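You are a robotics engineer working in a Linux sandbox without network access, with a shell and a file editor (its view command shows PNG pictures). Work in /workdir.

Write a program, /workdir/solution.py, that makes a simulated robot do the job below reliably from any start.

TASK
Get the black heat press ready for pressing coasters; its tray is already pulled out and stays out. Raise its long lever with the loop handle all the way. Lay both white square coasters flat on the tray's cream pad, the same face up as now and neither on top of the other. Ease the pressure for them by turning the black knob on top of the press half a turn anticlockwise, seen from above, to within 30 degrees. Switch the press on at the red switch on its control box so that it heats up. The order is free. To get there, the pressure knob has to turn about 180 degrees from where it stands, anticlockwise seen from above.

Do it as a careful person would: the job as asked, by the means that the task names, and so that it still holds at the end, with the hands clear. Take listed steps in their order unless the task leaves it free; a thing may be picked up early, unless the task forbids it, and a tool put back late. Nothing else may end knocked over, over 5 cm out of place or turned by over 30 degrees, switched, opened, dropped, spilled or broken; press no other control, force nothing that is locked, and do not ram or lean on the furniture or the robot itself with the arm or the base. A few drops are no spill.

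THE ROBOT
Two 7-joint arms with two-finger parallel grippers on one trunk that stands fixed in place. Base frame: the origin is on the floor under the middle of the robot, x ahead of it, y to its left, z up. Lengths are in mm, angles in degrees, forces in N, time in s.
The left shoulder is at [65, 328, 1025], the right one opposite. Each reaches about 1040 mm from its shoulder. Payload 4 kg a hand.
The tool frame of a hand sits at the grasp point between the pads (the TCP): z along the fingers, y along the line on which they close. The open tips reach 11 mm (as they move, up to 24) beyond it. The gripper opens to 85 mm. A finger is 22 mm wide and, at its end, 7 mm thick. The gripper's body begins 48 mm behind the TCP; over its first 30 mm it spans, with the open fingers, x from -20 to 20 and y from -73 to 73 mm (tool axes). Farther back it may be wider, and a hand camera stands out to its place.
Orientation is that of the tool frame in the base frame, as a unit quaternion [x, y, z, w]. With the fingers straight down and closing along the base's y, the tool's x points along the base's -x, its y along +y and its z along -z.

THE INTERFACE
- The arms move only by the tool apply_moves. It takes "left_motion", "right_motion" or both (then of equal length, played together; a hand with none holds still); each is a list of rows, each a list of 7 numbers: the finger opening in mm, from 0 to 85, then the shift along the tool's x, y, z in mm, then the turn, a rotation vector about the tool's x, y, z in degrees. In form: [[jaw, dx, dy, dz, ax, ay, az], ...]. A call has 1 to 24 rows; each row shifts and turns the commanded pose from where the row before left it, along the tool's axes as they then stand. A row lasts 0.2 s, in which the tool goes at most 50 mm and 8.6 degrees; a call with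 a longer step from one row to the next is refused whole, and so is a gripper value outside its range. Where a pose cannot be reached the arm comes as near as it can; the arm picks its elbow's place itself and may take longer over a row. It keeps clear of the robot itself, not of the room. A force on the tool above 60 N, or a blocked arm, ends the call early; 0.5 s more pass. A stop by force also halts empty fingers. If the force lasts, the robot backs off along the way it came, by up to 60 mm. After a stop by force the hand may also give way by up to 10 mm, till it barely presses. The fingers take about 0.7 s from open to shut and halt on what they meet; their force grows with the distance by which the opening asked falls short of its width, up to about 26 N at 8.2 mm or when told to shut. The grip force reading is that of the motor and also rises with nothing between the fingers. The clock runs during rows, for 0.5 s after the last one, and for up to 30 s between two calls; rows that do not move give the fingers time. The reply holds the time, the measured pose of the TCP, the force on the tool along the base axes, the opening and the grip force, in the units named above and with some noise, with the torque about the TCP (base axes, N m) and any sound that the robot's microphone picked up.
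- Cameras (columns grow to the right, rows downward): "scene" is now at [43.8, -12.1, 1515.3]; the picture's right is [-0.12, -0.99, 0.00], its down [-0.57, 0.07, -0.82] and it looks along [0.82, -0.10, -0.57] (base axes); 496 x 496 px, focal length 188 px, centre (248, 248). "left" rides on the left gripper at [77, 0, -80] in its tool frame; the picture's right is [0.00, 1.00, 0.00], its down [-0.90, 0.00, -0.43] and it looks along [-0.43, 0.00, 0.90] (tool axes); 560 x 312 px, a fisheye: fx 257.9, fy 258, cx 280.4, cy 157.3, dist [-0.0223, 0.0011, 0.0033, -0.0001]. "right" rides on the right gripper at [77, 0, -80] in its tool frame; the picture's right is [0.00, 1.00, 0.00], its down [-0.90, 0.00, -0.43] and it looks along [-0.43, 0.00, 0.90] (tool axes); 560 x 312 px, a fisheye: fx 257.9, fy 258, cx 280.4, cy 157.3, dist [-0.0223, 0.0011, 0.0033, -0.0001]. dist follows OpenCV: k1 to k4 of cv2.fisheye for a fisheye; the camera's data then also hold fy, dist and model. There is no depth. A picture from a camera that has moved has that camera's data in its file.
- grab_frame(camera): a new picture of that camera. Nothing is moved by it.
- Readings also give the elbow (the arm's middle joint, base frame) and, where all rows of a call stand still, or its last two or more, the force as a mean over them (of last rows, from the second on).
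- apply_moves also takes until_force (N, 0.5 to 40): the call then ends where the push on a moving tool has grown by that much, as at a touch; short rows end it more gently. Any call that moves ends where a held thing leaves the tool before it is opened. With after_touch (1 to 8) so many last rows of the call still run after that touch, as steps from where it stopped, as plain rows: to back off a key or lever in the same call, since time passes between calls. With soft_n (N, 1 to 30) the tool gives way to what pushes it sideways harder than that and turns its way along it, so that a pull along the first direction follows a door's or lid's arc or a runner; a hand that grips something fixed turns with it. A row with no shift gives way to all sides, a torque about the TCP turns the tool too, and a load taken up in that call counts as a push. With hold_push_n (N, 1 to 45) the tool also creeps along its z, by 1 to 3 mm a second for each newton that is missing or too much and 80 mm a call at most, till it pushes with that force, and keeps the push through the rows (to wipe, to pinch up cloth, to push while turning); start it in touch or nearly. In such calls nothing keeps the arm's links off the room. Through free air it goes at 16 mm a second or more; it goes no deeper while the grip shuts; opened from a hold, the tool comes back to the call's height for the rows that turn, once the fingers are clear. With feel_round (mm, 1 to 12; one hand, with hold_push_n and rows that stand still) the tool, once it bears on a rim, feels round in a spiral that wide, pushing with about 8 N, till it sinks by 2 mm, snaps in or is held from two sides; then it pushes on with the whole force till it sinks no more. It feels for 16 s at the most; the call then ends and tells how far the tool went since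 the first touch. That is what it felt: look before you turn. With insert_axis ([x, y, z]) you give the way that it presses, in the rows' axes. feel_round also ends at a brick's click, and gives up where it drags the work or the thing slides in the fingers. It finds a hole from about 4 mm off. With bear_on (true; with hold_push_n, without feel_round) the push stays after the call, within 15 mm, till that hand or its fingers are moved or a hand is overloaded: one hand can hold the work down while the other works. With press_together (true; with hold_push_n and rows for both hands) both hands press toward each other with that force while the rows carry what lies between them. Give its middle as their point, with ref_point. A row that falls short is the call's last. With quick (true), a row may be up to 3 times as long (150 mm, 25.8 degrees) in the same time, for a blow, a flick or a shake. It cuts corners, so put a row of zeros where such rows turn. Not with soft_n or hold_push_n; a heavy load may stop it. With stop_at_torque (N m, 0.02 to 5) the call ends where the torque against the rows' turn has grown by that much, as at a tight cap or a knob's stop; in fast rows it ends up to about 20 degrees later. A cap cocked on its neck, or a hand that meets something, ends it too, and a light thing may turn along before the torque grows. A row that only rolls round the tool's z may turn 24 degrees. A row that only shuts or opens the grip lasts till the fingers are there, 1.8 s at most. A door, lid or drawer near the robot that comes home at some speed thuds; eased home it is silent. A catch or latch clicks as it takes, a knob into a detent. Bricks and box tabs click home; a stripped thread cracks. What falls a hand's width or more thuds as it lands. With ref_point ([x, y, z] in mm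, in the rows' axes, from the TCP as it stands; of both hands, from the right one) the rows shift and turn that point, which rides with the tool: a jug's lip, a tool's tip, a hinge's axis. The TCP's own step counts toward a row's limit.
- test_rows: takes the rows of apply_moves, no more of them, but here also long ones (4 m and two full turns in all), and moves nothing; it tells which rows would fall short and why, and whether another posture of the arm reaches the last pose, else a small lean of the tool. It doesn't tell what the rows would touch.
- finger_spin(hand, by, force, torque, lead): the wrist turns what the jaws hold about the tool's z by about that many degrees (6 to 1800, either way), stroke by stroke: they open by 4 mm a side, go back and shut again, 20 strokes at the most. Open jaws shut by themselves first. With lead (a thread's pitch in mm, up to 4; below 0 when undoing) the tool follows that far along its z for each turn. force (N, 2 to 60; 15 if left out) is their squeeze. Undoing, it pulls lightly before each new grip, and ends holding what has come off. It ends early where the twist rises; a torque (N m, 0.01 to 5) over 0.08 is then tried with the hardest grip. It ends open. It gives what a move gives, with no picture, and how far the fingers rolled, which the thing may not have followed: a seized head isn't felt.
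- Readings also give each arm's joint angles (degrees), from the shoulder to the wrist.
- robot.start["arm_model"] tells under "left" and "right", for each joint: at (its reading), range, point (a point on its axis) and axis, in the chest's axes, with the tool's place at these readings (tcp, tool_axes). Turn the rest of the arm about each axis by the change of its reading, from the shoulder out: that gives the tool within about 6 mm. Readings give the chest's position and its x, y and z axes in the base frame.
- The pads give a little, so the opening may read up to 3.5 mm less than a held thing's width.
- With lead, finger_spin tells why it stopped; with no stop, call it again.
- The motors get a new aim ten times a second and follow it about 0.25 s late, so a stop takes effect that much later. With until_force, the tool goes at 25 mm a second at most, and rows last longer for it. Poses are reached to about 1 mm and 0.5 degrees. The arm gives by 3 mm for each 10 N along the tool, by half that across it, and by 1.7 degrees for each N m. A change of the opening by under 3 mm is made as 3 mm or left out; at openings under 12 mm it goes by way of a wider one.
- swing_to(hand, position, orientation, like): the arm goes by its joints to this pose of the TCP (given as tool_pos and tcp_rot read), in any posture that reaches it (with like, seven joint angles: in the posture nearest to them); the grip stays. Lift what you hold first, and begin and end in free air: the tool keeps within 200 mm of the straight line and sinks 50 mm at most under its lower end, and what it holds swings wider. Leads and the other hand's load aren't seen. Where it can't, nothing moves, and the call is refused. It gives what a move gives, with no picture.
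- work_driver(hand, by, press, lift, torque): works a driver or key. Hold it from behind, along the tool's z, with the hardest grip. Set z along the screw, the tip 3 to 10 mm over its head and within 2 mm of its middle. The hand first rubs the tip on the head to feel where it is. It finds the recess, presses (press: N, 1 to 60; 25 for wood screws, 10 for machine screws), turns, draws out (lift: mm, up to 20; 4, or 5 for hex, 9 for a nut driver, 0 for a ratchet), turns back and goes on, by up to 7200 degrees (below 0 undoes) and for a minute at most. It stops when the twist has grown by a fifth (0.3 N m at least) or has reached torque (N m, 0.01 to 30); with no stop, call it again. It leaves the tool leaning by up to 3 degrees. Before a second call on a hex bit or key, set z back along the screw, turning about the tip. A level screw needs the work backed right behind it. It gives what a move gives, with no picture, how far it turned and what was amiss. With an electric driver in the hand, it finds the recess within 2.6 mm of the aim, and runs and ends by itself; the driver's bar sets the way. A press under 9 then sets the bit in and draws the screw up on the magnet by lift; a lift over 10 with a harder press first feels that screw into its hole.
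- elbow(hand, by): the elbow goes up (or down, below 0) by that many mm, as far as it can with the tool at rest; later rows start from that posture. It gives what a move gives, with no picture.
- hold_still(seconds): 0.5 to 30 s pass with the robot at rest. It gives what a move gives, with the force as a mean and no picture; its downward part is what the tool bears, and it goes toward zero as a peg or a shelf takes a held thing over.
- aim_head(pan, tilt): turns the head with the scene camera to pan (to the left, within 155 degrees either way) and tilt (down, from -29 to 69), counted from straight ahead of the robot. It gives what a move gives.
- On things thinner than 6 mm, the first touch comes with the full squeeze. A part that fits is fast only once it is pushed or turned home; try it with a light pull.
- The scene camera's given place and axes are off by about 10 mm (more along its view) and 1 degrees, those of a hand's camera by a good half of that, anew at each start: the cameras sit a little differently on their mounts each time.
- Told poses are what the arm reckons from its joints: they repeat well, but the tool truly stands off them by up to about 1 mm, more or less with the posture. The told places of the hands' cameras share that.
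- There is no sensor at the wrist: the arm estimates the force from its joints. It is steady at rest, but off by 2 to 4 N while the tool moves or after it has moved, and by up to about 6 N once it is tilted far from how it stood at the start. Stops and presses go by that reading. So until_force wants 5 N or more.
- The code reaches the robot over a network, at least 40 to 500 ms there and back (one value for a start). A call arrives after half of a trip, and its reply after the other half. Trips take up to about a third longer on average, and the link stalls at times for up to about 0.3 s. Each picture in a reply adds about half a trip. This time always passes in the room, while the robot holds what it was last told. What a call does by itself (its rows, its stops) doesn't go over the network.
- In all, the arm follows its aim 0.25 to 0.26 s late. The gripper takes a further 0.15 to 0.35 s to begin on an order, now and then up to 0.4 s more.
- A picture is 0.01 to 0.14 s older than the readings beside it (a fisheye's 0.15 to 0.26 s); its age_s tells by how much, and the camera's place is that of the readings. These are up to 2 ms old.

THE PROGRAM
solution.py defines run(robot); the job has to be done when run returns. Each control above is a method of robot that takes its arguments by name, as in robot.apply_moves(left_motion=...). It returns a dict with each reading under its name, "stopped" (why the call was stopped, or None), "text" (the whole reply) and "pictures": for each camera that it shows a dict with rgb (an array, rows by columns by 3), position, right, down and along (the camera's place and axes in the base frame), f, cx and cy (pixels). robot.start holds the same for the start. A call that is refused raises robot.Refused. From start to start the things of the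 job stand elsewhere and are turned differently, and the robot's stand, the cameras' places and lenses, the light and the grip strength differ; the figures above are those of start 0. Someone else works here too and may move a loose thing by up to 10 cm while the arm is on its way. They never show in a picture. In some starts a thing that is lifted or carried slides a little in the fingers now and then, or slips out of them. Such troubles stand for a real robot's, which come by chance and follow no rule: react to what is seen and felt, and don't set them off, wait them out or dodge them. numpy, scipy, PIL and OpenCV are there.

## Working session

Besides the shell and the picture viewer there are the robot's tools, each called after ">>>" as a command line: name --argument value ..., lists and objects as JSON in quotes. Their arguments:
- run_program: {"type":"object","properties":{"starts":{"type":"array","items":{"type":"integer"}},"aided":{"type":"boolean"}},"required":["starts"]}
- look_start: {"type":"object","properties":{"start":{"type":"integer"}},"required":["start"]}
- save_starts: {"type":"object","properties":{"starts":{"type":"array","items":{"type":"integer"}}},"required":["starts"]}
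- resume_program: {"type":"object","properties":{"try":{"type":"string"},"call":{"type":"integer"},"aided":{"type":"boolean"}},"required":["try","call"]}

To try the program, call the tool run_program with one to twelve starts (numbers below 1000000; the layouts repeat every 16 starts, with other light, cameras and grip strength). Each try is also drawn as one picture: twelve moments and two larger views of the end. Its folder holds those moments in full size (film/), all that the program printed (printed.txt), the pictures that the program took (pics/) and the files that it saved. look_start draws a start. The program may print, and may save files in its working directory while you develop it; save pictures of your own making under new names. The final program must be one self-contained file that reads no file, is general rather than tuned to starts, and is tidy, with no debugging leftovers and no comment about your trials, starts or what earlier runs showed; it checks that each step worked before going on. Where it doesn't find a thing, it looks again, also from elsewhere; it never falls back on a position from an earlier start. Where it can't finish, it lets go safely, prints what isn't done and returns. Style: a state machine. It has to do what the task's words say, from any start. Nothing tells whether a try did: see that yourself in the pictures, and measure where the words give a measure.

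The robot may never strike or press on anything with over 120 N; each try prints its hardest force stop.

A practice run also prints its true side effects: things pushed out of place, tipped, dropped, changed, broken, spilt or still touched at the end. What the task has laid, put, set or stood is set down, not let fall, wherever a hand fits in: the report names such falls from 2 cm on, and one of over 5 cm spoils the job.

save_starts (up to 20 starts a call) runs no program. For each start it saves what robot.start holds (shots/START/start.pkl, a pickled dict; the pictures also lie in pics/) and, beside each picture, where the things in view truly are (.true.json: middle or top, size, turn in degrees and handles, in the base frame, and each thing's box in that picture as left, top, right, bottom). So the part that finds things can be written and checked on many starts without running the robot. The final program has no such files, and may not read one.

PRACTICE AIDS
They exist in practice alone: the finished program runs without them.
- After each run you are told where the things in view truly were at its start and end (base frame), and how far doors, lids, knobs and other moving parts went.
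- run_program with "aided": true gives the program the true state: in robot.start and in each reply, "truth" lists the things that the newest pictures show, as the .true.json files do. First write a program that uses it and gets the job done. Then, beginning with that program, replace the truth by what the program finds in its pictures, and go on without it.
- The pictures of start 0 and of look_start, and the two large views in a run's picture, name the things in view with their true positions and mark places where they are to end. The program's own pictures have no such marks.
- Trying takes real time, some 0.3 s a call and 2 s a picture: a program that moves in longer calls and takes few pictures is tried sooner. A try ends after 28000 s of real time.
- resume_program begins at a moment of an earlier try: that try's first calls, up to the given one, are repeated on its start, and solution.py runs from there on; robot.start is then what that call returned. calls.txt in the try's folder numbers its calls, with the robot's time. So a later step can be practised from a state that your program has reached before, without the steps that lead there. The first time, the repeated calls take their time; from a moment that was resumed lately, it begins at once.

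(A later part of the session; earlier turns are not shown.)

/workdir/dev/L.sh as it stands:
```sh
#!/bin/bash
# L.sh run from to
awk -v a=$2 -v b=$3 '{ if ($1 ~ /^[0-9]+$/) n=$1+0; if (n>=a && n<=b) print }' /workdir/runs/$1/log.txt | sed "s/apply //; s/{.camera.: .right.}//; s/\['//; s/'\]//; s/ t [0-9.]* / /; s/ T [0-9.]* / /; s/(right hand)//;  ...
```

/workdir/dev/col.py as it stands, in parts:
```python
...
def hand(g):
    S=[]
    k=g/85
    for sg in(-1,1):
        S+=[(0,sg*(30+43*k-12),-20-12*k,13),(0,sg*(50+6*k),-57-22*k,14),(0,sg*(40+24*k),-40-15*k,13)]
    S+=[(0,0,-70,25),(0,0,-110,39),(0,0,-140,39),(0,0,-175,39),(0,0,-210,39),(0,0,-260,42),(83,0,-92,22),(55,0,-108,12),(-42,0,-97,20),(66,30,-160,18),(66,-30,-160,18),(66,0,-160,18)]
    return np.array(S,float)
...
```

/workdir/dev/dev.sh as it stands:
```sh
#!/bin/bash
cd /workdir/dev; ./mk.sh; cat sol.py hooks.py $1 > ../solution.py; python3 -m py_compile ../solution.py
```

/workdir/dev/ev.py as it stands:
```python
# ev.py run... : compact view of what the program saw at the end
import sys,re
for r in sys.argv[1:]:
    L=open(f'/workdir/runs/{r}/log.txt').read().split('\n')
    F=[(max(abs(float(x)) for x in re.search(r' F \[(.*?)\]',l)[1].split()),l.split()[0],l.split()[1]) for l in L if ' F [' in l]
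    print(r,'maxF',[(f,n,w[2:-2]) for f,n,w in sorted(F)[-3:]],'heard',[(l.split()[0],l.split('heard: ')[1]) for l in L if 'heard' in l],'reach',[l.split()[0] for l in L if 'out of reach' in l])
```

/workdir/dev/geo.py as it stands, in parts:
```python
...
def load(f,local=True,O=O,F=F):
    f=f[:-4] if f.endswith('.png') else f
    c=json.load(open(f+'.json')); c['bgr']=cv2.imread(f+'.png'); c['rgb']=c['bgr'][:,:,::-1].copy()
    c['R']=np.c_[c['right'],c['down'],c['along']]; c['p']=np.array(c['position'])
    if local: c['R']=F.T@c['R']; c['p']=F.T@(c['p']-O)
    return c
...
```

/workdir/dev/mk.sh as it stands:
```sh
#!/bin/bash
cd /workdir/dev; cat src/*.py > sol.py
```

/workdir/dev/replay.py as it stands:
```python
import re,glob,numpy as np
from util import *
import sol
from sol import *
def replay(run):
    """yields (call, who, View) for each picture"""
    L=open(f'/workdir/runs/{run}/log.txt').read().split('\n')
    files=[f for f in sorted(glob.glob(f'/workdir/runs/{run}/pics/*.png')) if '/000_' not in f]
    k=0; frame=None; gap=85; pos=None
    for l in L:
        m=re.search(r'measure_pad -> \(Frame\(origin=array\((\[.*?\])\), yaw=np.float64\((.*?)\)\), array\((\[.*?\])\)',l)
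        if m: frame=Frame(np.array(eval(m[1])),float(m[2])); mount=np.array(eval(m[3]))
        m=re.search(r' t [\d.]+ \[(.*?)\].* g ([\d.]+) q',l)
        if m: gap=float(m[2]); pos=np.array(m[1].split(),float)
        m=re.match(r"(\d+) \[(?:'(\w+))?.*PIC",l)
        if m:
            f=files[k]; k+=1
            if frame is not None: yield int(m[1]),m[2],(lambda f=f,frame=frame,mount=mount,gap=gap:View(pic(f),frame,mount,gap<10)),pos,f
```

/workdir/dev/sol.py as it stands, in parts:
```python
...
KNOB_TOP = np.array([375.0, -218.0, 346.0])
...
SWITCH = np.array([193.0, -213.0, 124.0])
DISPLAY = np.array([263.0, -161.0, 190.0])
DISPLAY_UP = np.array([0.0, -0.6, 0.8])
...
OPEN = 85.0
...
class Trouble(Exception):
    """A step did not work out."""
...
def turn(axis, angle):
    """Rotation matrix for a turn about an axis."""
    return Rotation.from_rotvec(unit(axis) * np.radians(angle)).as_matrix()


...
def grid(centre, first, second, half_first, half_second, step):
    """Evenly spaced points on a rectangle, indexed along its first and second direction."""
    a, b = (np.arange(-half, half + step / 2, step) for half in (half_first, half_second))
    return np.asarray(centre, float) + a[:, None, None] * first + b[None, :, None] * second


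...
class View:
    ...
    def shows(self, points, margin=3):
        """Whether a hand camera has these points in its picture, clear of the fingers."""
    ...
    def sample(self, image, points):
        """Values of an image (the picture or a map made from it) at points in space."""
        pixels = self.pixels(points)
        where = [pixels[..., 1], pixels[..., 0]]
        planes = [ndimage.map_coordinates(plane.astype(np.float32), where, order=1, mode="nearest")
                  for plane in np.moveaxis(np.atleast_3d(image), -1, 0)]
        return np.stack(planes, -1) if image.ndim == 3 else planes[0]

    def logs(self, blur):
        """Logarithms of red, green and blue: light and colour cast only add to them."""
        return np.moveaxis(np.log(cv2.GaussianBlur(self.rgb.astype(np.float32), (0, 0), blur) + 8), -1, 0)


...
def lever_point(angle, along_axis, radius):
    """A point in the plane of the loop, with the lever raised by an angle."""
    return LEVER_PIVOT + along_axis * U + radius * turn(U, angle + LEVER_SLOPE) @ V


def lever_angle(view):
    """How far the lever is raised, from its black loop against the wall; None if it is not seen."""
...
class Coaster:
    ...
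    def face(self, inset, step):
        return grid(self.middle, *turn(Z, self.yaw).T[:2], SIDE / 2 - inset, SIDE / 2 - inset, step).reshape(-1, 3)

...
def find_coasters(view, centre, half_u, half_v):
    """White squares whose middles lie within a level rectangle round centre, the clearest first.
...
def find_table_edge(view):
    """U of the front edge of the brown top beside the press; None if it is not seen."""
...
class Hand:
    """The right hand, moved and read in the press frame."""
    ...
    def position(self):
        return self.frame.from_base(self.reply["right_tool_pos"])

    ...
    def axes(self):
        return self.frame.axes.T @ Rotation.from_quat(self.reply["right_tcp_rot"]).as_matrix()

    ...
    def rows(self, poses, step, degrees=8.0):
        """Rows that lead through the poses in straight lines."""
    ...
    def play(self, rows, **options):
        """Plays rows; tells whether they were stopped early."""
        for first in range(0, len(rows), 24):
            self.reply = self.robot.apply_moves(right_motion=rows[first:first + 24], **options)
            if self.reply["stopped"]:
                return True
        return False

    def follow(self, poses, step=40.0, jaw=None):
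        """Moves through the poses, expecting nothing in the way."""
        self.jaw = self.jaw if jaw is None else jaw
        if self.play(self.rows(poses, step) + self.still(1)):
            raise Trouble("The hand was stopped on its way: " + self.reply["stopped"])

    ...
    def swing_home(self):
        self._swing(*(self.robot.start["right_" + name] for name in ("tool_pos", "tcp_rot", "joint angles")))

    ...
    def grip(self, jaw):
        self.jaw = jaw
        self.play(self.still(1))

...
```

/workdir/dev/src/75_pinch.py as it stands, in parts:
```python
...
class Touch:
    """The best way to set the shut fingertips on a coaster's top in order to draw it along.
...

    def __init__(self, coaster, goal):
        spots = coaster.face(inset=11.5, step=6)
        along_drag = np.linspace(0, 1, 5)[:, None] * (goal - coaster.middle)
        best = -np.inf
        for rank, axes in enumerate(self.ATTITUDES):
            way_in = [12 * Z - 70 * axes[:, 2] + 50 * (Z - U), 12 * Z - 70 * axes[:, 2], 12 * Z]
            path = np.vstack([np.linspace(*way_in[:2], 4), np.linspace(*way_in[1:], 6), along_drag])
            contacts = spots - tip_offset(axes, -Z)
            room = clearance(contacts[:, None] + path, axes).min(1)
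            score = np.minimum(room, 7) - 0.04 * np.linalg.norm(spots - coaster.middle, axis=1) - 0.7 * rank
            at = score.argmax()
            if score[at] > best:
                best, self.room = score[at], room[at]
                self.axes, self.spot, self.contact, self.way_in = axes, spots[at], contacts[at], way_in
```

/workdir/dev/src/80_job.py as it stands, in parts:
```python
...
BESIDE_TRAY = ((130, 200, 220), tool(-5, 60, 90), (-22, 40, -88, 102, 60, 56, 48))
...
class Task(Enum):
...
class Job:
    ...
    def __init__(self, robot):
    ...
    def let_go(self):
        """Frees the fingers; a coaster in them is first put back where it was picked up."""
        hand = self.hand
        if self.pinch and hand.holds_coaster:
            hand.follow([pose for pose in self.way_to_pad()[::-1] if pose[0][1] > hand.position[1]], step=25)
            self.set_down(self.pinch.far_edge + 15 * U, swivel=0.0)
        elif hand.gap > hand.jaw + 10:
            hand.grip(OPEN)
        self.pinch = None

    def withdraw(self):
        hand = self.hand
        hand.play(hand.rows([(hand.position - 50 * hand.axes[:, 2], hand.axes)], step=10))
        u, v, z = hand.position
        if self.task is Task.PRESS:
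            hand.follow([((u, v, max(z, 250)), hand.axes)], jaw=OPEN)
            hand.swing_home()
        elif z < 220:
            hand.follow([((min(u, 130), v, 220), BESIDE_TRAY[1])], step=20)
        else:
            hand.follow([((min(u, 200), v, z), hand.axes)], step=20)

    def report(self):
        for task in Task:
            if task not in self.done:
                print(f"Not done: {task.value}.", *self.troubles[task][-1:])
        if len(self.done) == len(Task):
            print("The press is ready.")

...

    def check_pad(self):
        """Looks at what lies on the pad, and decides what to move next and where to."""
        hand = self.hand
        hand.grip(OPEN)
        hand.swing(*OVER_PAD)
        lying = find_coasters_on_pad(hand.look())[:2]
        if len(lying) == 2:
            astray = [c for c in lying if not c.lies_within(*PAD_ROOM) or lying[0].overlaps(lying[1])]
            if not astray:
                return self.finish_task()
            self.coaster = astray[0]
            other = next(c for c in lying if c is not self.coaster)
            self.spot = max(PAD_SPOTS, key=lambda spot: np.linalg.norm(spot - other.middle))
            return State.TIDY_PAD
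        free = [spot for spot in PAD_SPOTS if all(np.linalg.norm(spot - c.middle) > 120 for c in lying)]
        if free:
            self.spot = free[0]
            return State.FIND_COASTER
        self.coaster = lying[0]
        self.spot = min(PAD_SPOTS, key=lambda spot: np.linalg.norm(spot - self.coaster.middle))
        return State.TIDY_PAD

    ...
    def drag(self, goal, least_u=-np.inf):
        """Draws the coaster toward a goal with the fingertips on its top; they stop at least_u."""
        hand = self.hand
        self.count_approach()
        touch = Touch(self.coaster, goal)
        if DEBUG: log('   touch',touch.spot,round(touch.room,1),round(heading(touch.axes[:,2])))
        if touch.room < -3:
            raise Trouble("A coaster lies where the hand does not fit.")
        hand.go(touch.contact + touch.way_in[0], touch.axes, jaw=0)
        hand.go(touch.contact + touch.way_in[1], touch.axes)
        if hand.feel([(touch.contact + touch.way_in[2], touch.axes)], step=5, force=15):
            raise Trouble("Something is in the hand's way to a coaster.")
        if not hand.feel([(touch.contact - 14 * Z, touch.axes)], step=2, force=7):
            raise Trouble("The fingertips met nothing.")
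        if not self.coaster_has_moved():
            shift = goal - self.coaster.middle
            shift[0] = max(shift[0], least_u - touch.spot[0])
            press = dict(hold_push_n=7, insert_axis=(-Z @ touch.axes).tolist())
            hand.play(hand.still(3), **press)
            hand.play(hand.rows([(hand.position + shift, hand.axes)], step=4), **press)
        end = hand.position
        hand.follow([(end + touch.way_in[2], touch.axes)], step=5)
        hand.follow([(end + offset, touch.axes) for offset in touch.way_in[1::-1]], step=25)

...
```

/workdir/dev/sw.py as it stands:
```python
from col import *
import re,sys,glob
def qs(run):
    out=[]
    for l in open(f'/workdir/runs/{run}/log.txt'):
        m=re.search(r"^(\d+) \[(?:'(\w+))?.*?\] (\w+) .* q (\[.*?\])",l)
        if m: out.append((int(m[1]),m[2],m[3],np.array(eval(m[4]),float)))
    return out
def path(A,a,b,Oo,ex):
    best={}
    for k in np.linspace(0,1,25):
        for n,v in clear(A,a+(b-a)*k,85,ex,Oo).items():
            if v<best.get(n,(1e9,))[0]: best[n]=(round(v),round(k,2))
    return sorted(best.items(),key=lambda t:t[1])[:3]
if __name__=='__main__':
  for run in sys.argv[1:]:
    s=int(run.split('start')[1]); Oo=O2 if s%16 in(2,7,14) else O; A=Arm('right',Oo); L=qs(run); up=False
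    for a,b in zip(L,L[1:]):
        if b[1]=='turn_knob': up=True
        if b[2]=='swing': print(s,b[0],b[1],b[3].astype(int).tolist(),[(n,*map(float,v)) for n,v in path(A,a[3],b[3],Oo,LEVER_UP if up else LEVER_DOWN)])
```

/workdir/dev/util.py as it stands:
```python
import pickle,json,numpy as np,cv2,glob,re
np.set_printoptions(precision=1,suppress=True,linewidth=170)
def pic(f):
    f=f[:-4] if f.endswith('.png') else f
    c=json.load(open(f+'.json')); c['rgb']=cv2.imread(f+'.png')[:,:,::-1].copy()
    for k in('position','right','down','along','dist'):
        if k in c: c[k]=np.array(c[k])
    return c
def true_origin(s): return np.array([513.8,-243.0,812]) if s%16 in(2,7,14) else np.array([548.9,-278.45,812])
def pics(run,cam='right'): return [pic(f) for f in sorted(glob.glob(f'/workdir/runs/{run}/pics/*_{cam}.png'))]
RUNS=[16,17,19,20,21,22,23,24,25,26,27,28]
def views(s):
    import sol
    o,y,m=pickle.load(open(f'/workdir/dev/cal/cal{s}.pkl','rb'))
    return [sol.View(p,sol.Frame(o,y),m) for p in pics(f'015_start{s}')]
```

```bash
cd /workdir/dev; python3 - <<'E'
p='src/80_job.py'; s=open(p).read()
s=s.replace("        elif hand.gap > hand.jaw + 10:\n","        elif self.task is Task.LEVER or hand.gap > hand.jaw + 10:\n")
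open(p,'w').write(s)
E
cat > /tmp/x.py <<'E'

# dev: fault injection
import sys
_play=Hand.play; _cnt={}; FAULTS={}
def _p(s,rows,**o):
    fr=sys._getframe(1); who=None
    while fr and who is None:
        if fr.f_code.co_name in dir(Job) and not fr.f_code.co_name.startswith('_'): who=fr.f_code.co_name
        fr=fr.f_back
    _cnt[who]=_cnt.get(who,0)+1
    if who=='raise_lever' and len(rows)>25 and not _cnt.get('lv'):
        _cnt['lv']=1; _play(s,rows[:14],**o); raise Trouble('injected lever')
    if who=='lay_coaster' and len(rows)>12 and FAULTS['lay']>0:
        FAULTS['lay']-=1; _play(s,rows[:FAULTS['n']],**o); raise Trouble('injected lay')
    if who=='set_down' and FAULTS['set']>0 and s.position[1]<100:
        FAULTS['set']-=1; raise Trouble('injected set')
    r=_play(s,rows,**o)
    if _cnt[who] in FAULTS.get(who,()): raise Trouble('injected '+who)
    return r
Hand.play=_p
_run2=run
def run(robot):
    if robot.start['right_joint angles'] and int(abs(robot.start['head pan, tilt'][0])*10)%2==0:
        FAULTS.update(measure_press=(2,),knob_stroke=(6,),drag=(5,),pick_coaster=(4,),push_rocker=(4,),lay=1,n=11,set=0)
    else:
        FAULTS.update(measure_press=(1,4),knob_stroke=(3,),lay=0,n=11,set=4)
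    print(FAULTS); _run2(robot)
E
./dev.sh /tmp/x.py; python3 - <<'E'
import pickle
for s in range(0,20):
    d=pickle.load(open(f'/workdir/shots/{s}/start.pkl','rb')); print(s,int(abs(d['head pan, tilt'][0])*10)%2,end='; ')
E
```

```text
0 1; 1 1; 2 1; 3 0; 4 1; 5 1; 6 1; 7 1; 8 0; 9 1; 10 1; 11 0; 12 1; 13 1; 14 0; 15 1; 16 0; 17 1; 18 1; 19 1; 
```

>>> run_program --starts '[3,14,2]'

```text
start 3: the program ran to its end; ended at 462 s after 223 calls; force stops 0; side effects: none; picture: runs/025_start3/film.png
truly, at the start (base frame, mm): heat press lever middle [704.0, 98.0, 1115.0], turned to -0.0 degrees (shut 0.0, open 75.0); blank coaster middle [506.0, 93.0, 722.0], turned 143.0 degrees; heat press pad top [549.0, -278.0, 812.0], turned -45.0 degrees; blank coaster middle [580.0, 0.0, 722.0], turned -45.0 degrees; pressure knob middle [969.0, -170.0, 1145.0], turned to -0.0 degrees (shut -270.0, open 270.0); red power switch middle [839.0, -292.0, 937.0], turned to -0.0 degrees (shut 0.0, open 22.0); pearl vinyl roll middle [545.0, 401.0, 1018.0], turned -45.0 degrees; roll end cap middle [413.0, 269.0, 908.0], turned -45.0 degrees; opal vinyl roll middle [582.0, 365.0, 1021.0], turned -45.0 degrees; pale vinyl roll middle [541.0, 398.0, 965.0], turned -45.0 degrees; roll end cap middle [451.0, 233.0, 909.0], turned -45.0 degrees; bronze vinyl roll middle [577.0, 361.0, 965.0], turned -45.0 degrees; glitter gold vinyl roll middle [529.0, 385.0, 908.0], turned -45.0 degrees; satin black vinyl roll middle [634.0, 302.0, 1027.0], turned -45.0 degrees; roll end cap middle [555.0, 140.0, 1027.0], turned -45.0 degrees; glitter purple vinyl roll middle [567.0, 350.0, 909.0], turned -45.0 degrees
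truly, at the end (base frame, mm): heat press lever middle [797.0, 4.0, 1259.0], turned to 74.9 degrees (shut 0.0, open 75.0); blank coaster middle [623.0, -285.0, 814.0], turned 172.0 degrees; heat press pad top [549.0, -278.0, 812.0], turned -45.0 degrees; blank coaster middle [531.0, -188.0, 814.0], turned -10.0 degrees; pressure knob middle [969.0, -170.0, 1145.0], turned to -180.1 degrees (shut -270.0, open 270.0); red power switch middle [839.0, -291.0, 938.0], turned to 22.0 degrees (shut 0.0, open 22.0); pearl vinyl roll middle [545.0, 401.0, 1018.0], turned -45.0 degrees; roll end cap middle [413.0, 269.0, 908.0], turned -45.0 degrees; opal vinyl roll middle [582.0, 365.0, 1021.0], turned -45.0 degrees; pale vinyl roll middle [541.0, 398.0, 965.0], turned -45.0 degrees; roll end cap middle [451.0, 233.0, 909.0], turned -45.0 degrees; bronze vinyl roll middle [577.0, 361.0, 965.0], turned -45.0 degrees; glitter gold vinyl roll middle [529.0, 385.0, 908.0], turned -45.0 degrees; satin black vinyl roll middle [634.0, 302.0, 1027.0], turned -45.0 degrees; roll end cap middle [555.0, 140.0, 1027.0], turned -45.0 degrees; glitter purple vinyl roll middle [567.0, 350.0, 909.0], turned -45.0 degrees
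truly, parts that move: heat press lever turns from 0 (shut) to 75 (open) degrees: -0 at the start, -0 to 75 on the way, 74.9 at the end; pressure knob turns from -270 (shut) to 270 (open) degrees: -0 at the start, -180.4 to 0.9 on the way, -180.1 at the end; red power switch turns from 0 (shut) to 22 (open) degrees: -0 at the start, -0 to 22 on the way, 22 at the end; heat press tray slides from 0 (shut) to 310 (open) mm: 310 at the start, 310 to 310 on the way, 310 at the end; heat press start key slides from 0 (shut) to 2 (open) mm: -0 at the start, -0 to -0 on the way, -0 at the end; heat press plus key slides from 0 (shut) to 2 (open) mm: -0 at the start, -0 to -0 on the way, -0 at the end; toggle link turns from -3 (shut) to 140 (open) degrees: -0 at the start, -0 to 132.8 on the way, 132.7 at the end; heat press swing arm turns from 0 (shut) to 46 (open) degrees: -0 at the start, -0 to -0 on the way, -0 at the end
{'measure_press': (2,), 'knob_stroke': (6,), 'drag': (5,), 'pick_coaster': (4,), 'push_rocker': (4,), 'lay': 1, 'n': 11, 'set': 0}
TROUBLE at call 6 PRESS injected measure_press
TROUBLE at call 31 LEVER injected lever
TROUBLE at call 71 KNOB injected knob_stroke
TROUBLE at call 117 COASTERS injected drag
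TROUBLE at call 141 COASTERS injected pick_coaster
TROUBLE at call 158 COASTERS injected lay
TROUBLE at call 212 SWITCH injected push_rocker
The press is ready.

start 14: the program ran to its end; ended at 532 s after 235 calls; force stops 0; side effects: none; picture: runs/025_start14/film.png
truly, at the start (base frame, mm): heat press lever middle [669.0, 134.0, 1115.0], turned to -0.0 degrees (shut 0.0, open 75.0); blank coaster middle [499.0, 151.0, 722.0], turned 140.0 degrees; heat press pad top [514.0, -243.0, 812.0], turned -45.0 degrees; blank coaster middle [544.0, 35.0, 722.0], turned -45.0 degrees; pressure knob middle [934.0, -135.0, 1145.0], turned to -0.0 degrees (shut -270.0, open 270.0); red power switch middle [803.0, -257.0, 937.0], turned to -0.0 degrees (shut 0.0, open 22.0); pearl vinyl roll middle [509.0, 436.0, 1018.0], turned -45.0 degrees; opal vinyl roll middle [547.0, 400.0, 1021.0], turned -45.0 degrees; roll end cap middle [378.0, 304.0, 908.0], turned -45.0 degrees; pale vinyl roll middle [505.0, 433.0, 965.0], turned -45.0 degrees; roll end cap middle [416.0, 269.0, 909.0], turned -45.0 degrees; roll end cap middle [520.0, 176.0, 1027.0], turned -45.0 degrees; bronze vinyl roll middle [542.0, 396.0, 965.0], turned -45.0 degrees; satin black vinyl roll middle [598.0, 337.0, 1027.0], turned -45.0 degrees; roll end cap middle [511.0, 171.0, 973.0], turned -45.0 degrees; roll end cap middle [471.0, 209.0, 917.0], turned -45.0 degrees
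truly, at the end (base frame, mm): heat press lever middle [762.0, 40.0, 1259.0], turned to 74.9 degrees (shut 0.0, open 75.0); blank coaster middle [586.0, -254.0, 814.0], turned 171.0 degrees; heat press pad top [514.0, -243.0, 812.0], turned -45.0 degrees; blank coaster middle [495.0, -165.0, 814.0], turned -13.0 degrees; pressure knob middle [934.0, -135.0, 1145.0], turned to -178.7 degrees (shut -270.0, open 270.0); red power switch middle [804.0, -256.0, 938.0], turned to 22.0 degrees (shut 0.0, open 22.0); pearl vinyl roll middle [509.0, 436.0, 1018.0], turned -45.0 degrees; opal vinyl roll middle [547.0, 400.0, 1021.0], turned -45.0 degrees; roll end cap middle [378.0, 304.0, 908.0], turned -45.0 degrees; pale vinyl roll middle [505.0, 433.0, 965.0], turned -45.0 degrees; roll end cap middle [416.0, 269.0, 909.0], turned -45.0 degrees; roll end cap middle [520.0, 176.0, 1027.0], turned -45.0 degrees; bronze vinyl roll middle [542.0, 396.0, 965.0], turned -45.0 degrees; satin black vinyl roll middle [598.0, 337.0, 1027.0], turned -45.0 degrees; roll end cap middle [511.0, 171.0, 973.0], turned -45.0 degrees; roll end cap middle [471.0, 209.0, 917.0], turned -45.0 degrees
truly, parts that move: heat press lever turns from 0 (shut) to 75 (open) degrees: -0 at the start, -0 to 75 on the way, 74.9 at the end; pressure knob turns from -270 (shut) to 270 (open) degrees: -0 at the start, -179.1 to 0.9 on the way, -178.7 at the end; red power switch turns from 0 (shut) to 22 (open) degrees: -0 at the start, -0 to 22 on the way, 22 at the end; heat press tray slides from 0 (shut) to 310 (open) mm: 310 at the start, 310 to 310 on the way, 310 at the end; heat press start key slides from 0 (shut) to 2 (open) mm: -0 at the start, -0 to -0 on the way, -0 at the end; toggle link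 turns from -3 (shut) to 140 (open) degrees: -0 at the start, -0 to 132.8 on the way, 132.7 at the end; heat press swing arm turns from 0 (shut) to 46 (open) degrees: -0 at the start, -0 to -0 on the way, -0 at the end; lifting collar slides from -4 (shut) to 4 (open) mm: 0 at the start, -2 to 0 on the way, -2 at the end
{'measure_press': (2,), 'knob_stroke': (6,), 'drag': (5,), 'pick_coaster': (4,), 'push_rocker': (4,), 'lay': 1, 'n': 11, 'set': 0}
TROUBLE at call 6 PRESS injected measure_press
TROUBLE at call 31 LEVER injected lever
TROUBLE at call 70 KNOB injected knob_stroke
TROUBLE at call 117 COASTERS injected drag
TROUBLE at call 152 COASTERS injected pick_coaster
TROUBLE at call 169 COASTERS injected lay
TROUBLE at call 224 SWITCH injected push_rocker
The press is ready.

start 2: the program ran to its end; ended at 345 s after 176 calls; force stops 0; side effects: none; picture: runs/025_start2/film.png
truly, at the start (base frame, mm): heat press lever middle [669.0, 134.0, 1115.0], turned to -0.0 degrees (shut 0.0, open 75.0); blank coaster middle [498.0, 150.0, 722.0], turned -44.0 degrees; heat press pad top [514.0, -243.0, 812.0], turned -45.0 degrees; blank coaster middle [544.0, 35.0, 722.0], turned -45.0 degrees; pressure knob middle [934.0, -135.0, 1145.0], turned to -0.0 degrees (shut -270.0, open 270.0); red power switch middle [803.0, -257.0, 937.0], turned to -0.0 degrees (shut 0.0, open 22.0); pearl vinyl roll middle [509.0, 436.0, 1018.0], turned -45.0 degrees; opal vinyl roll middle [547.0, 400.0, 1021.0], turned -45.0 degrees; roll end cap middle [378.0, 304.0, 908.0], turned -45.0 degrees; pale vinyl roll middle [505.0, 433.0, 965.0], turned -45.0 degrees; roll end cap middle [416.0, 269.0, 909.0], turned -45.0 degrees; roll end cap middle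 [520.0, 176.0, 1027.0], turned -45.0 degrees; bronze vinyl roll middle [542.0, 396.0, 965.0], turned -45.0 degrees; satin black vinyl roll middle [598.0, 337.0, 1027.0], turned -45.0 degrees; roll end cap middle [511.0, 171.0, 973.0], turned -45.0 degrees; roll end cap middle [471.0, 209.0, 917.0], turned -45.0 degrees
truly, at the end (base frame, mm): heat press lever middle [762.0, 40.0, 1259.0], turned to 75.0 degrees (shut 0.0, open 75.0); blank coaster middle [459.0, 109.0, 722.0], turned -47.0 degrees; heat press pad top [514.0, -243.0, 812.0], turned -45.0 degrees; blank coaster middle [544.0, 35.0, 722.0], turned -45.0 degrees; pressure knob middle [934.0, -135.0, 1145.0], turned to -177.7 degrees (shut -270.0, open 270.0); red power switch middle [804.0, -256.0, 938.0], turned to 22.0 degrees (shut 0.0, open 22.0); pearl vinyl roll middle [509.0, 436.0, 1018.0], turned -45.0 degrees; opal vinyl roll middle [547.0, 400.0, 1021.0], turned -45.0 degrees; roll end cap middle [378.0, 304.0, 908.0], turned -45.0 degrees; pale vinyl roll middle [505.0, 433.0, 965.0], turned -45.0 degrees; roll end cap middle [416.0, 269.0, 909.0], turned -45.0 degrees; roll end cap middle [520.0, 176.0, 1027.0], turned -45.0 degrees; bronze vinyl roll middle [542.0, 396.0, 965.0], turned -45.0 degrees; satin black vinyl roll middle [598.0, 337.0, 1027.0], turned -45.0 degrees; roll end cap middle [511.0, 171.0, 973.0], turned -45.0 degrees; roll end cap middle [471.0, 209.0, 917.0], turned -45.0 degrees
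truly, parts that move: heat press lever turns from 0 (shut) to 75 (open) degrees: -0 at the start, -0 to 75 on the way, 75 at the end; pressure knob turns from -270 (shut) to 270 (open) degrees: -0 at the start, -177.8 to 0.8 on the way, -177.7 at the end; red power switch turns from 0 (shut) to 22 (open) degrees: -0 at the start, -0 to 22 on the way, 22 at the end; heat press tray slides from 0 (shut) to 310 (open) mm: 310 at the start, 310 to 310 on the way, 310 at the end; heat press start key slides from 0 (shut) to 2 (open) mm: -0 at the start, -0 to -0 on the way, -0 at the end; toggle link turns from -3 (shut) to 140 (open) degrees: -0 at the start, -0 to 132.8 on the way, 132.7 at the end; heat press swing arm turns from 0 (shut) to 46 (open) degrees: -0 at the start, -0 to -0 on the way, -0 at the end; lifting collar slides from -4 (shut) to 4 (open) mm: 0 at the start, -2 to 0 on the way, -2 at the end
{'measure_press': (1, 4), 'knob_stroke': (3,), 'lay': 0, 'n': 11, 'set': 4}
TROUBLE at call 4 PRESS injected measure_press
TROUBLE at call 16 PRESS injected measure_press
TROUBLE at call 43 LEVER injected lever
TROUBLE at call 75 KNOB injected knob_stroke
TROUBLE at call 149 COASTERS injected set
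TROUBLE at call 150 COASTERS injected set
TROUBLE at call 151 COASTERS injected set
TROUBLE at call 152 COASTERS injected set
Not done: lay both coasters on the pad. injected set
```

```bash
cd /workdir/dev; python3 ev.py 025_start3 025_start14 025_start2; python3 sw.py 025_start3 025_start14 025_start2 | awk '{print}' | sed 's/\[[-0-9, ]*\] //' | cut -c1-110 | awk -F"'" '{split($3,a,","); if (a[2]+0<75) print}'; ./L.sh 025_start3 31 45 140; ./L.sh 025_start3 71 80 150;  ./L.sh 025_start2 152 164 150
```

```text
025_start3 maxF [(9.0, '156', 'pick_coaster:1000'), (10.3, '181', 'drag:978'), (13.0, '54', 'ease_lever_home:840')] heard [('212', 'click')] reach []
025_start14 maxF [(7.8, '191', 'drag:977'), (8.2, '193', 'drag:978'), (9.0, '53', 'ease_lever_home:840')] heard [('52', 'thud'), ('224', 'click')] reach []
025_start2 maxF [(6.4, '92', 'knob_stroke:894'), (8.6, '134', 'drag:977'), (11.0, '62', 'ease_lever_home:840')] heard [('62', 'thud'), ('169', 'click')] reach []
3 25 raise_lever [('lev:hand', 73.0, 0.67), ('rolls:hand', 78.0, 1.0), ('platen:hand', 92.0, 0.58)]
3 36 raise_lever [('lev:hand', 69.0, 0.67), ('rolls:hand', 73.0, 1.0), ('platen:hand', 115.0, 0.5)]
3 215 switch_on [('box2:hand', 2.0, 0.21), ('box:hand', 37.0, 0.46), ('plug:hand', 42.0, 0.0)]
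14 25 raise_lever [('lev:hand', 72.0, 0.71), ('rolls:hand', 77.0, 1.0), ('platen:hand', 86.0, 0.58)]
14 36 raise_lever [('lev:hand', 71.0, 0.62), ('rolls:hand', 78.0, 1.0), ('platen:hand', 120.0, 0.46)]
14 227 switch_on [('box2:hand', 2.0, 0.17), ('box:hand', 38.0, 0.42), ('plug:hand', 40.0, 0.0)]
2 37 raise_lever [('rolls:hand', 71.0, 1.0), ('lev:hand', 72.0, 0.71), ('platen:hand', 89.0, 0.58)]
2 48 raise_lever [('lev:hand', 68.0, 0.58), ('rolls:hand', 75.0, 1.0), ('platen:hand', 121.0, 0.5)]
2 79 turn_knob [('wall:hand', 57.0, 0.0), ('box2:hand', 67.0, 0.0), ('plug:hand', 86.0, 0.0)]
31 raise_lever:825 14 [322.3 158.2 419.9] yp 0 0 F [-0.4 2. -3.9] g 28.7 q [-15,78,-114,100,144,49,-12]
TROUBLE Task.LEVER injected lever
32 let_go:729 1 [321.9 157.8 420. ] yp 0 0 F [-2.2 1.6 4.3] g 85.2 q [-15,78,-114,100,144,49,-12]
33 withdraw:734 6 [271.8 157. 420.7] yp 0 0 F [-0.5 2.3 3.3] g 85.2 q [-21,77,-116,109,143,53,-15]
34 withdraw:742 5 [200.2 158.2 419.9] yp 0 0 F [-0.9 0.6 3.7] g 85.2 q [-28,77,-121,120,139,57,-17]
35 raise_lever:817 10 [131.1 200.6 220.3] yp -5 60 F [-0.3 -2.4 2.6] g 85.2 q [-20,54,-103,102,75,73,39]
36 raise_lever:818 swing 0 [227.1 204.9 307.3] yp 0 0 F [-2.1 2.1 2.3] g 85.2 q [-22,72,-92,127,169,60,-16]
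37 sight_lever:800 2 [226.6 205.6 306.9] yp 0 0 F [-3.1 1.8 4.6] g 85.2 q [-22,72,-92,128,169,60,-16]
38 sight_lever:801 PIC 
 lever_angle -> None
39 sight_lever:800 2 [227.1 204.6 307.3] yp 0 0 F [-2.7 -0. 2.3] g 85.2 q [-22,71,-92,127,169,60,-16]
40 sight_lever:801 PIC 
 lever_angle -> None
41 sight_lever:800 11 [226.5 177.8 392.5] yp 0 0 F [-0.4 1.3 2.6] g 85.2 q [-27,70,-107,120,152,52,-26]
42 sight_lever:801 PIC 
 lever_angle -> 33.625
43 sight_lever:800 5 [227.2 160.2 417.3] yp 0 0 F [-3.7 1.4 2.4] g 85.2 q [-29,69,-111,116,144,48,-28]
44 sight_lever:801 PIC 
 lever_angle -> 33.25
45 raise_lever:821 2 [261.9 161.8 415.9] yp 0 0 F [-1.4 1. 2.6] g 55.3 q [-25,70,-108,111,147,48,-27]
71 knob_stroke:890 1 [ 374.9 -216.6 338.4] yp -56 22 F [ 2.5 -0.3 1.4] g 65.3 q [10,60,-38,32,87,48,-62]
TROUBLE Task.KNOB injected knob_stroke
72 let_go:729 1 [ 374.6 -217.3 338.4] yp -56 22 F [ 0.1 -0.8 0.6] g 85.2 q [10,60,-38,32,87,48,-62]
73 withdraw:734 6 [ 348.8 -178.5 356.6] yp -56 22 F [-1.4 -0.4 2.9] g 85.2 q [9,52,-36,46,89,49,-71]
74 withdraw:742 9 [ 199.5 -179.1 357.5] yp -56 22 F [ 0. -0.4 1.1] g 85.2 q [-8,33,-38,82,97,40,-91]
75 turn_knob:865 swing 0 [189.9 -90. 430.4] yp -35 25 F [-0.2 -1.1 2.1] g 85.2 q [-36,37,-84,84,87,44,-48]
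76 turn_knob:867 6 [ 329.7 -172.1 384.8] yp -45 22 F [-2.3 0.5 2.2] g 85.2 q [-7,52,-66,56,103,49,-63]
77 read_knob:855 PIC 
 find_knob -> (array([ 375.,-217., 346.]),-50.70852647399792)
78 turn_knob:873 3 [ 348.8 -178.2 372.8] yp -56 22 F [-2.1 -0.7 2. ] g 85.2 q [4,56,-59,44,106,58,-68]
79 knob_stroke:889 5 [ 374.9 -217.8 336.9] yp -56 22 F [-1.3 -0.2 0.8] g 85.2 q [7,63,-57,32,105,54,-61]
80 knob_stroke:890 1 [ 375.5 -217.2 338.2] yp -56 22 F [1. 0.4 4.4] g 64.8 q [8,63,-58,31,105,54,-61]
152 lay_coaster:1017 1 [ 10.5 -68.8 80.7] yp 9 39 F [-0.2 1.6 -1.9] g 4.9 q [-61,56,-63,115,176,-14,5]
TROUBLE Task.COASTERS injected set
153 let_go:726 23 [165.4 290.9 -34.4] yp -22 22 F [-0.1 -0.6 1.3] g 4.9 q [42,76,-38,126,142,103,-61]
154 set_down:1026 4 [167.3 305.4 -11. ] yp -26 39 F [-0.5 1.6 -0.4] g 4.9 q [37,63,-49,120,122,80,-38]
155 set_down:1029 12 [167.8 306.6 -24.9] yp -26 38 F [1.3 0.6 1.4] g 4.9 q [38,65,-47,120,124,81,-40] stopped in row 12 : the force on the tool change
156 set_down:1032 1 [167.1 306.5 -25.5] yp -26 39 F [ 0.8 0.6 -0.6] g 20.0 q [38,65,-48,120,124,81,-40]
157 set_down:1033 4 [160.8 305.8 -37.2] yp -26 39 F [ 0.9 0.8 -0.2] g 20.0 q [38,66,-47,121,125,82,-42]
158 set_down:1032 1 [160.8 305.7 -37.2] yp -26 39 F [0.9 1.1 0. ] g 29.9 q [38,66,-47,121,125,82,-42]
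159 set_down:1033 4 [155.7 305.3 -55.5] yp -26 39 F [ 0.3 1.3 -0.2] g 29.9 q [39,69,-45,121,127,83,-44]
160 set_down:1034 15 [116.4 306. -55.5] yp -26 39 F [ 0.5 -0.8 0.5] g 29.9 q [41,69,-46,127,126,88,-51]
161 withdraw:734 6 [ 81.8 323.5 -23.7] yp -26 39 F [0.6 1.6 0.4] g 29.9 q [44,66,-50,132,118,92,-54]
162 withdraw:740 14 [ 81.1 323.6 219.6] yp -5 60 F [-0.6 1.8 0.6] g 29.9 q [-1,38,-96,110,68,68,15]
163 switch_on:1041 swing 0 [ 79.6 -80.4 218.1] yp -35 30 F [1.5 1.7 1.9] g 29.9 q [-46,45,-84,125,125,50,-32]
164 switch_on:1043 PIC 
 display_is_lit -> False
```

```bash
cd /workdir/dev; python3 - <<'E'
p='src/80_job.py'; s=open(p).read()
old=s[s.index("    def withdraw(self):"):s.index("    def report(self):")]
s=s.replace(old,'''    def withdraw(self):
        """Backs the hand out along its fingers, then takes it to free air in front of the press."""
        hand = self.hand
        hand.play(hand.rows([(hand.position - 50 * hand.axes[:, 2], hand.axes)], step=10))
        u, v, z = hand.position
        if self.task is Task.PRESS:
            hand.follow([((u, v, max(z, 250)), hand.axes)])
            hand.swing_home()
        elif z < 220:
            hand.follow([((min(u, 60), v, 220), BESIDE_TRAY[1])], step=20)
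        else:
            hand.follow([((min(u, 200), v, z), hand.axes)], step=20)
        hand.grip(OPEN)

''')
s=s.replace("touch = Touch(self.coaster, goal)","touch = Touch(self.coaster, goal, least_u)")
s=s.replace('"""Draws the coaster toward a goal with the fingertips on its top; they stop at least_u."""','"""Draws the coaster toward a goal with the fingertips on its top, which keep behind least_u."""')
open(p,'w').write(s)
p='src/75_pinch.py'; s=open(p).read()
s=s.replace("def __init__(self, coaster, goal):","def __init__(self, coaster, goal, least_u):")
s=s.replace("""        spots = coaster.face(inset=11.5, step=6)
""","""        spots = coaster.face(inset=11.5, step=6)
        spots = spots[spots[:, 0] >= min(least_u, spots[:, 0].max())]
""")
open(p,'w').write(s)
E
./mk.sh; cat > t.py <<'E'
from replay import *
import sys,os,collections
from multiprocessing import Pool
def margins(run):
    M=collections.defaultdict(list); first=True; k=0
    for n,who,v,pos,f in replay(run):
        if who=='measure_press' : continue
        if who in('sight_lever',):
            view=v(); b=view.logs(0.8)[1]; cs=[]
            for angle in np.arange(-6,83,0.5):
                bars=np.array([[lever_point(angle,s*50,206+e) for e in(-20,0,20)] for s in(-1,1)]); ac=turn(U,angle+5.3)@Z
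                S=view.sample(b,bars+np.arange(-24,25,8)[:,None,None,None]*ac).mean(-1); wall=min(S[:2].max(),S[5:].max())
                cs.append((wall-S[2:5].mean(0)).min() if view.shows(bars).all() else 0)
            M['leverup' if pos[2]>480 else 'leverdown'].append(max(cs)); a=lever_angle(view); M['angle_up' if pos[2]>480 else 'angle_dn'].append(np.nan if a is None else a)
        if who=='read_knob':
            view=v(); points=grid(KNOB_TOP,U,V,60,60,0.5); red,green,_=(view.sample(p,points) for p in view.logs(0.6))
            radius=np.linalg.norm(grid((0,0,0),U,V,26,26,0.5),axis=-1); label=np.abs(radius-15)<2.5; rim=np.abs(radius-20)<2.5
            c=cv2.filter2D(red,-1,(label/label.sum()-rim/rim.sum()).astype(np.float32)); m=points[np.unravel_index(c.argmax(),c.shape)]
            on=np.linalg.norm(points-m,axis=-1)<16; r=(red-green)[on]; M['knob c'].append(c.max()); M['knob r'].append(r.max()-np.median(r))
        if who=='push_rocker':
            view=v(); points=grid(SWITCH,V,Z,35,35,0.5); red,green,_=view.logs(0.8); q=view.sample(red-green,points)
            M['sw area'].append((q>0.7).sum()/4); M['sw red'].append(np.percentile(q,95)); M['sw bg'].append(np.percentile(q,80))
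        if who=='switch_on':
            view=v(); red,green,_=np.moveaxis(view.sample(view.rgb,grid(DISPLAY,U,DISPLAY_UP,46,13,1.0)),-1,0)
            M['dark' if first else 'lit'].append((red-green>40).sum()); first=False
        if who=='check_pad':
            view=v(); red,_,blue=view.logs(1.0); t=lambda c,h:np.median(view.sample(blue-red,grid(c,U,V,h,h,5)))
            for c in find_coasters(view,np.array([25,0,5.]),150,145):
                d=t(c.middle,35)-t((0,0,0),120); M['tint true' if abs(c.middle[0]-45)<30 else 'tint false'].append(d)
        if who=='find_coaster' and k==0:
            k=1; M['edge'].append(find_table_edge(v()) or np.nan)
    return run,dict(M)
runs=[os.path.basename(r) for r in sorted(glob.glob('../runs/021_*')+glob.glob('../runs/024_*')+glob.glob('../runs/019_*')) if '019_start104' not in r and '019_start100' not in r]
with Pool(4) as p: R=p.map(margins,runs)
for key in sorted({k for _,m in R for k in m}):
    a=[(float(x),r) for r,m in R for x in m.get(key,[])]; v=np.array([x for x,_ in a])
    print(key,len(v),'nan',np.isnan(v).sum(),np.nanpercentile(v,[0,10,50,90,100]).round(2).tolist(),min(a)[1],max(a)[1])
E
time python3 t.py 2>&1 | tail -30
```

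```text
angle_dn 15 nan 0 [-1.0, -0.25, 0.12, 0.5, 0.88] 024_start122 021_start103
angle_up 30 nan 0 [75.0, 75.0, 75.31, 75.62, 76.62] 024_start114 024_start122
dark 25 nan 0 [0.0, 0.0, 0.0, 0.0, 0.0] 019_start101 024_start126
edge 25 nan 0 [156.13, 156.9, 157.79, 158.42, 159.11] 024_start122 019_start102
knob c 300 nan 0 [0.94, 1.05, 1.09, 1.11, 1.15] 024_start122 024_start112
knob r 300 nan 0 [0.74, 0.8, 0.84, 0.87, 0.93] 024_start115 019_start102
leverdown 15 nan 0 [1.33, 1.35, 1.42, 1.52, 1.57] 024_start115 024_start113
leverup 30 nan 0 [1.24, 1.29, 1.32, 1.36, 1.4] 024_start122 024_start118
lit 25 nan 0 [813.0, 842.0, 877.0, 948.8, 1028.0] 024_start119 019_start111
sw area 25 nan 0 [520.75, 550.55, 578.25, 596.05, 622.5] 021_start100 024_start115
sw bg 25 nan 0 [0.08, 0.17, 0.2, 0.24, 0.27] 021_start100 024_start113
sw red 25 nan 0 [1.14, 1.2, 1.26, 1.29, 1.3] 021_start100 019_start111
tint false 97 nan 0 [-0.0, -0.0, 0.01, 0.01, 0.06] 024_start115 019_start108
tint true 117 nan 0 [0.15, 0.15, 0.16, 0.17, 0.21] 019_start102 024_start122
real	1m2.189s
user	1m57.402s
sys	0m2.037s
```

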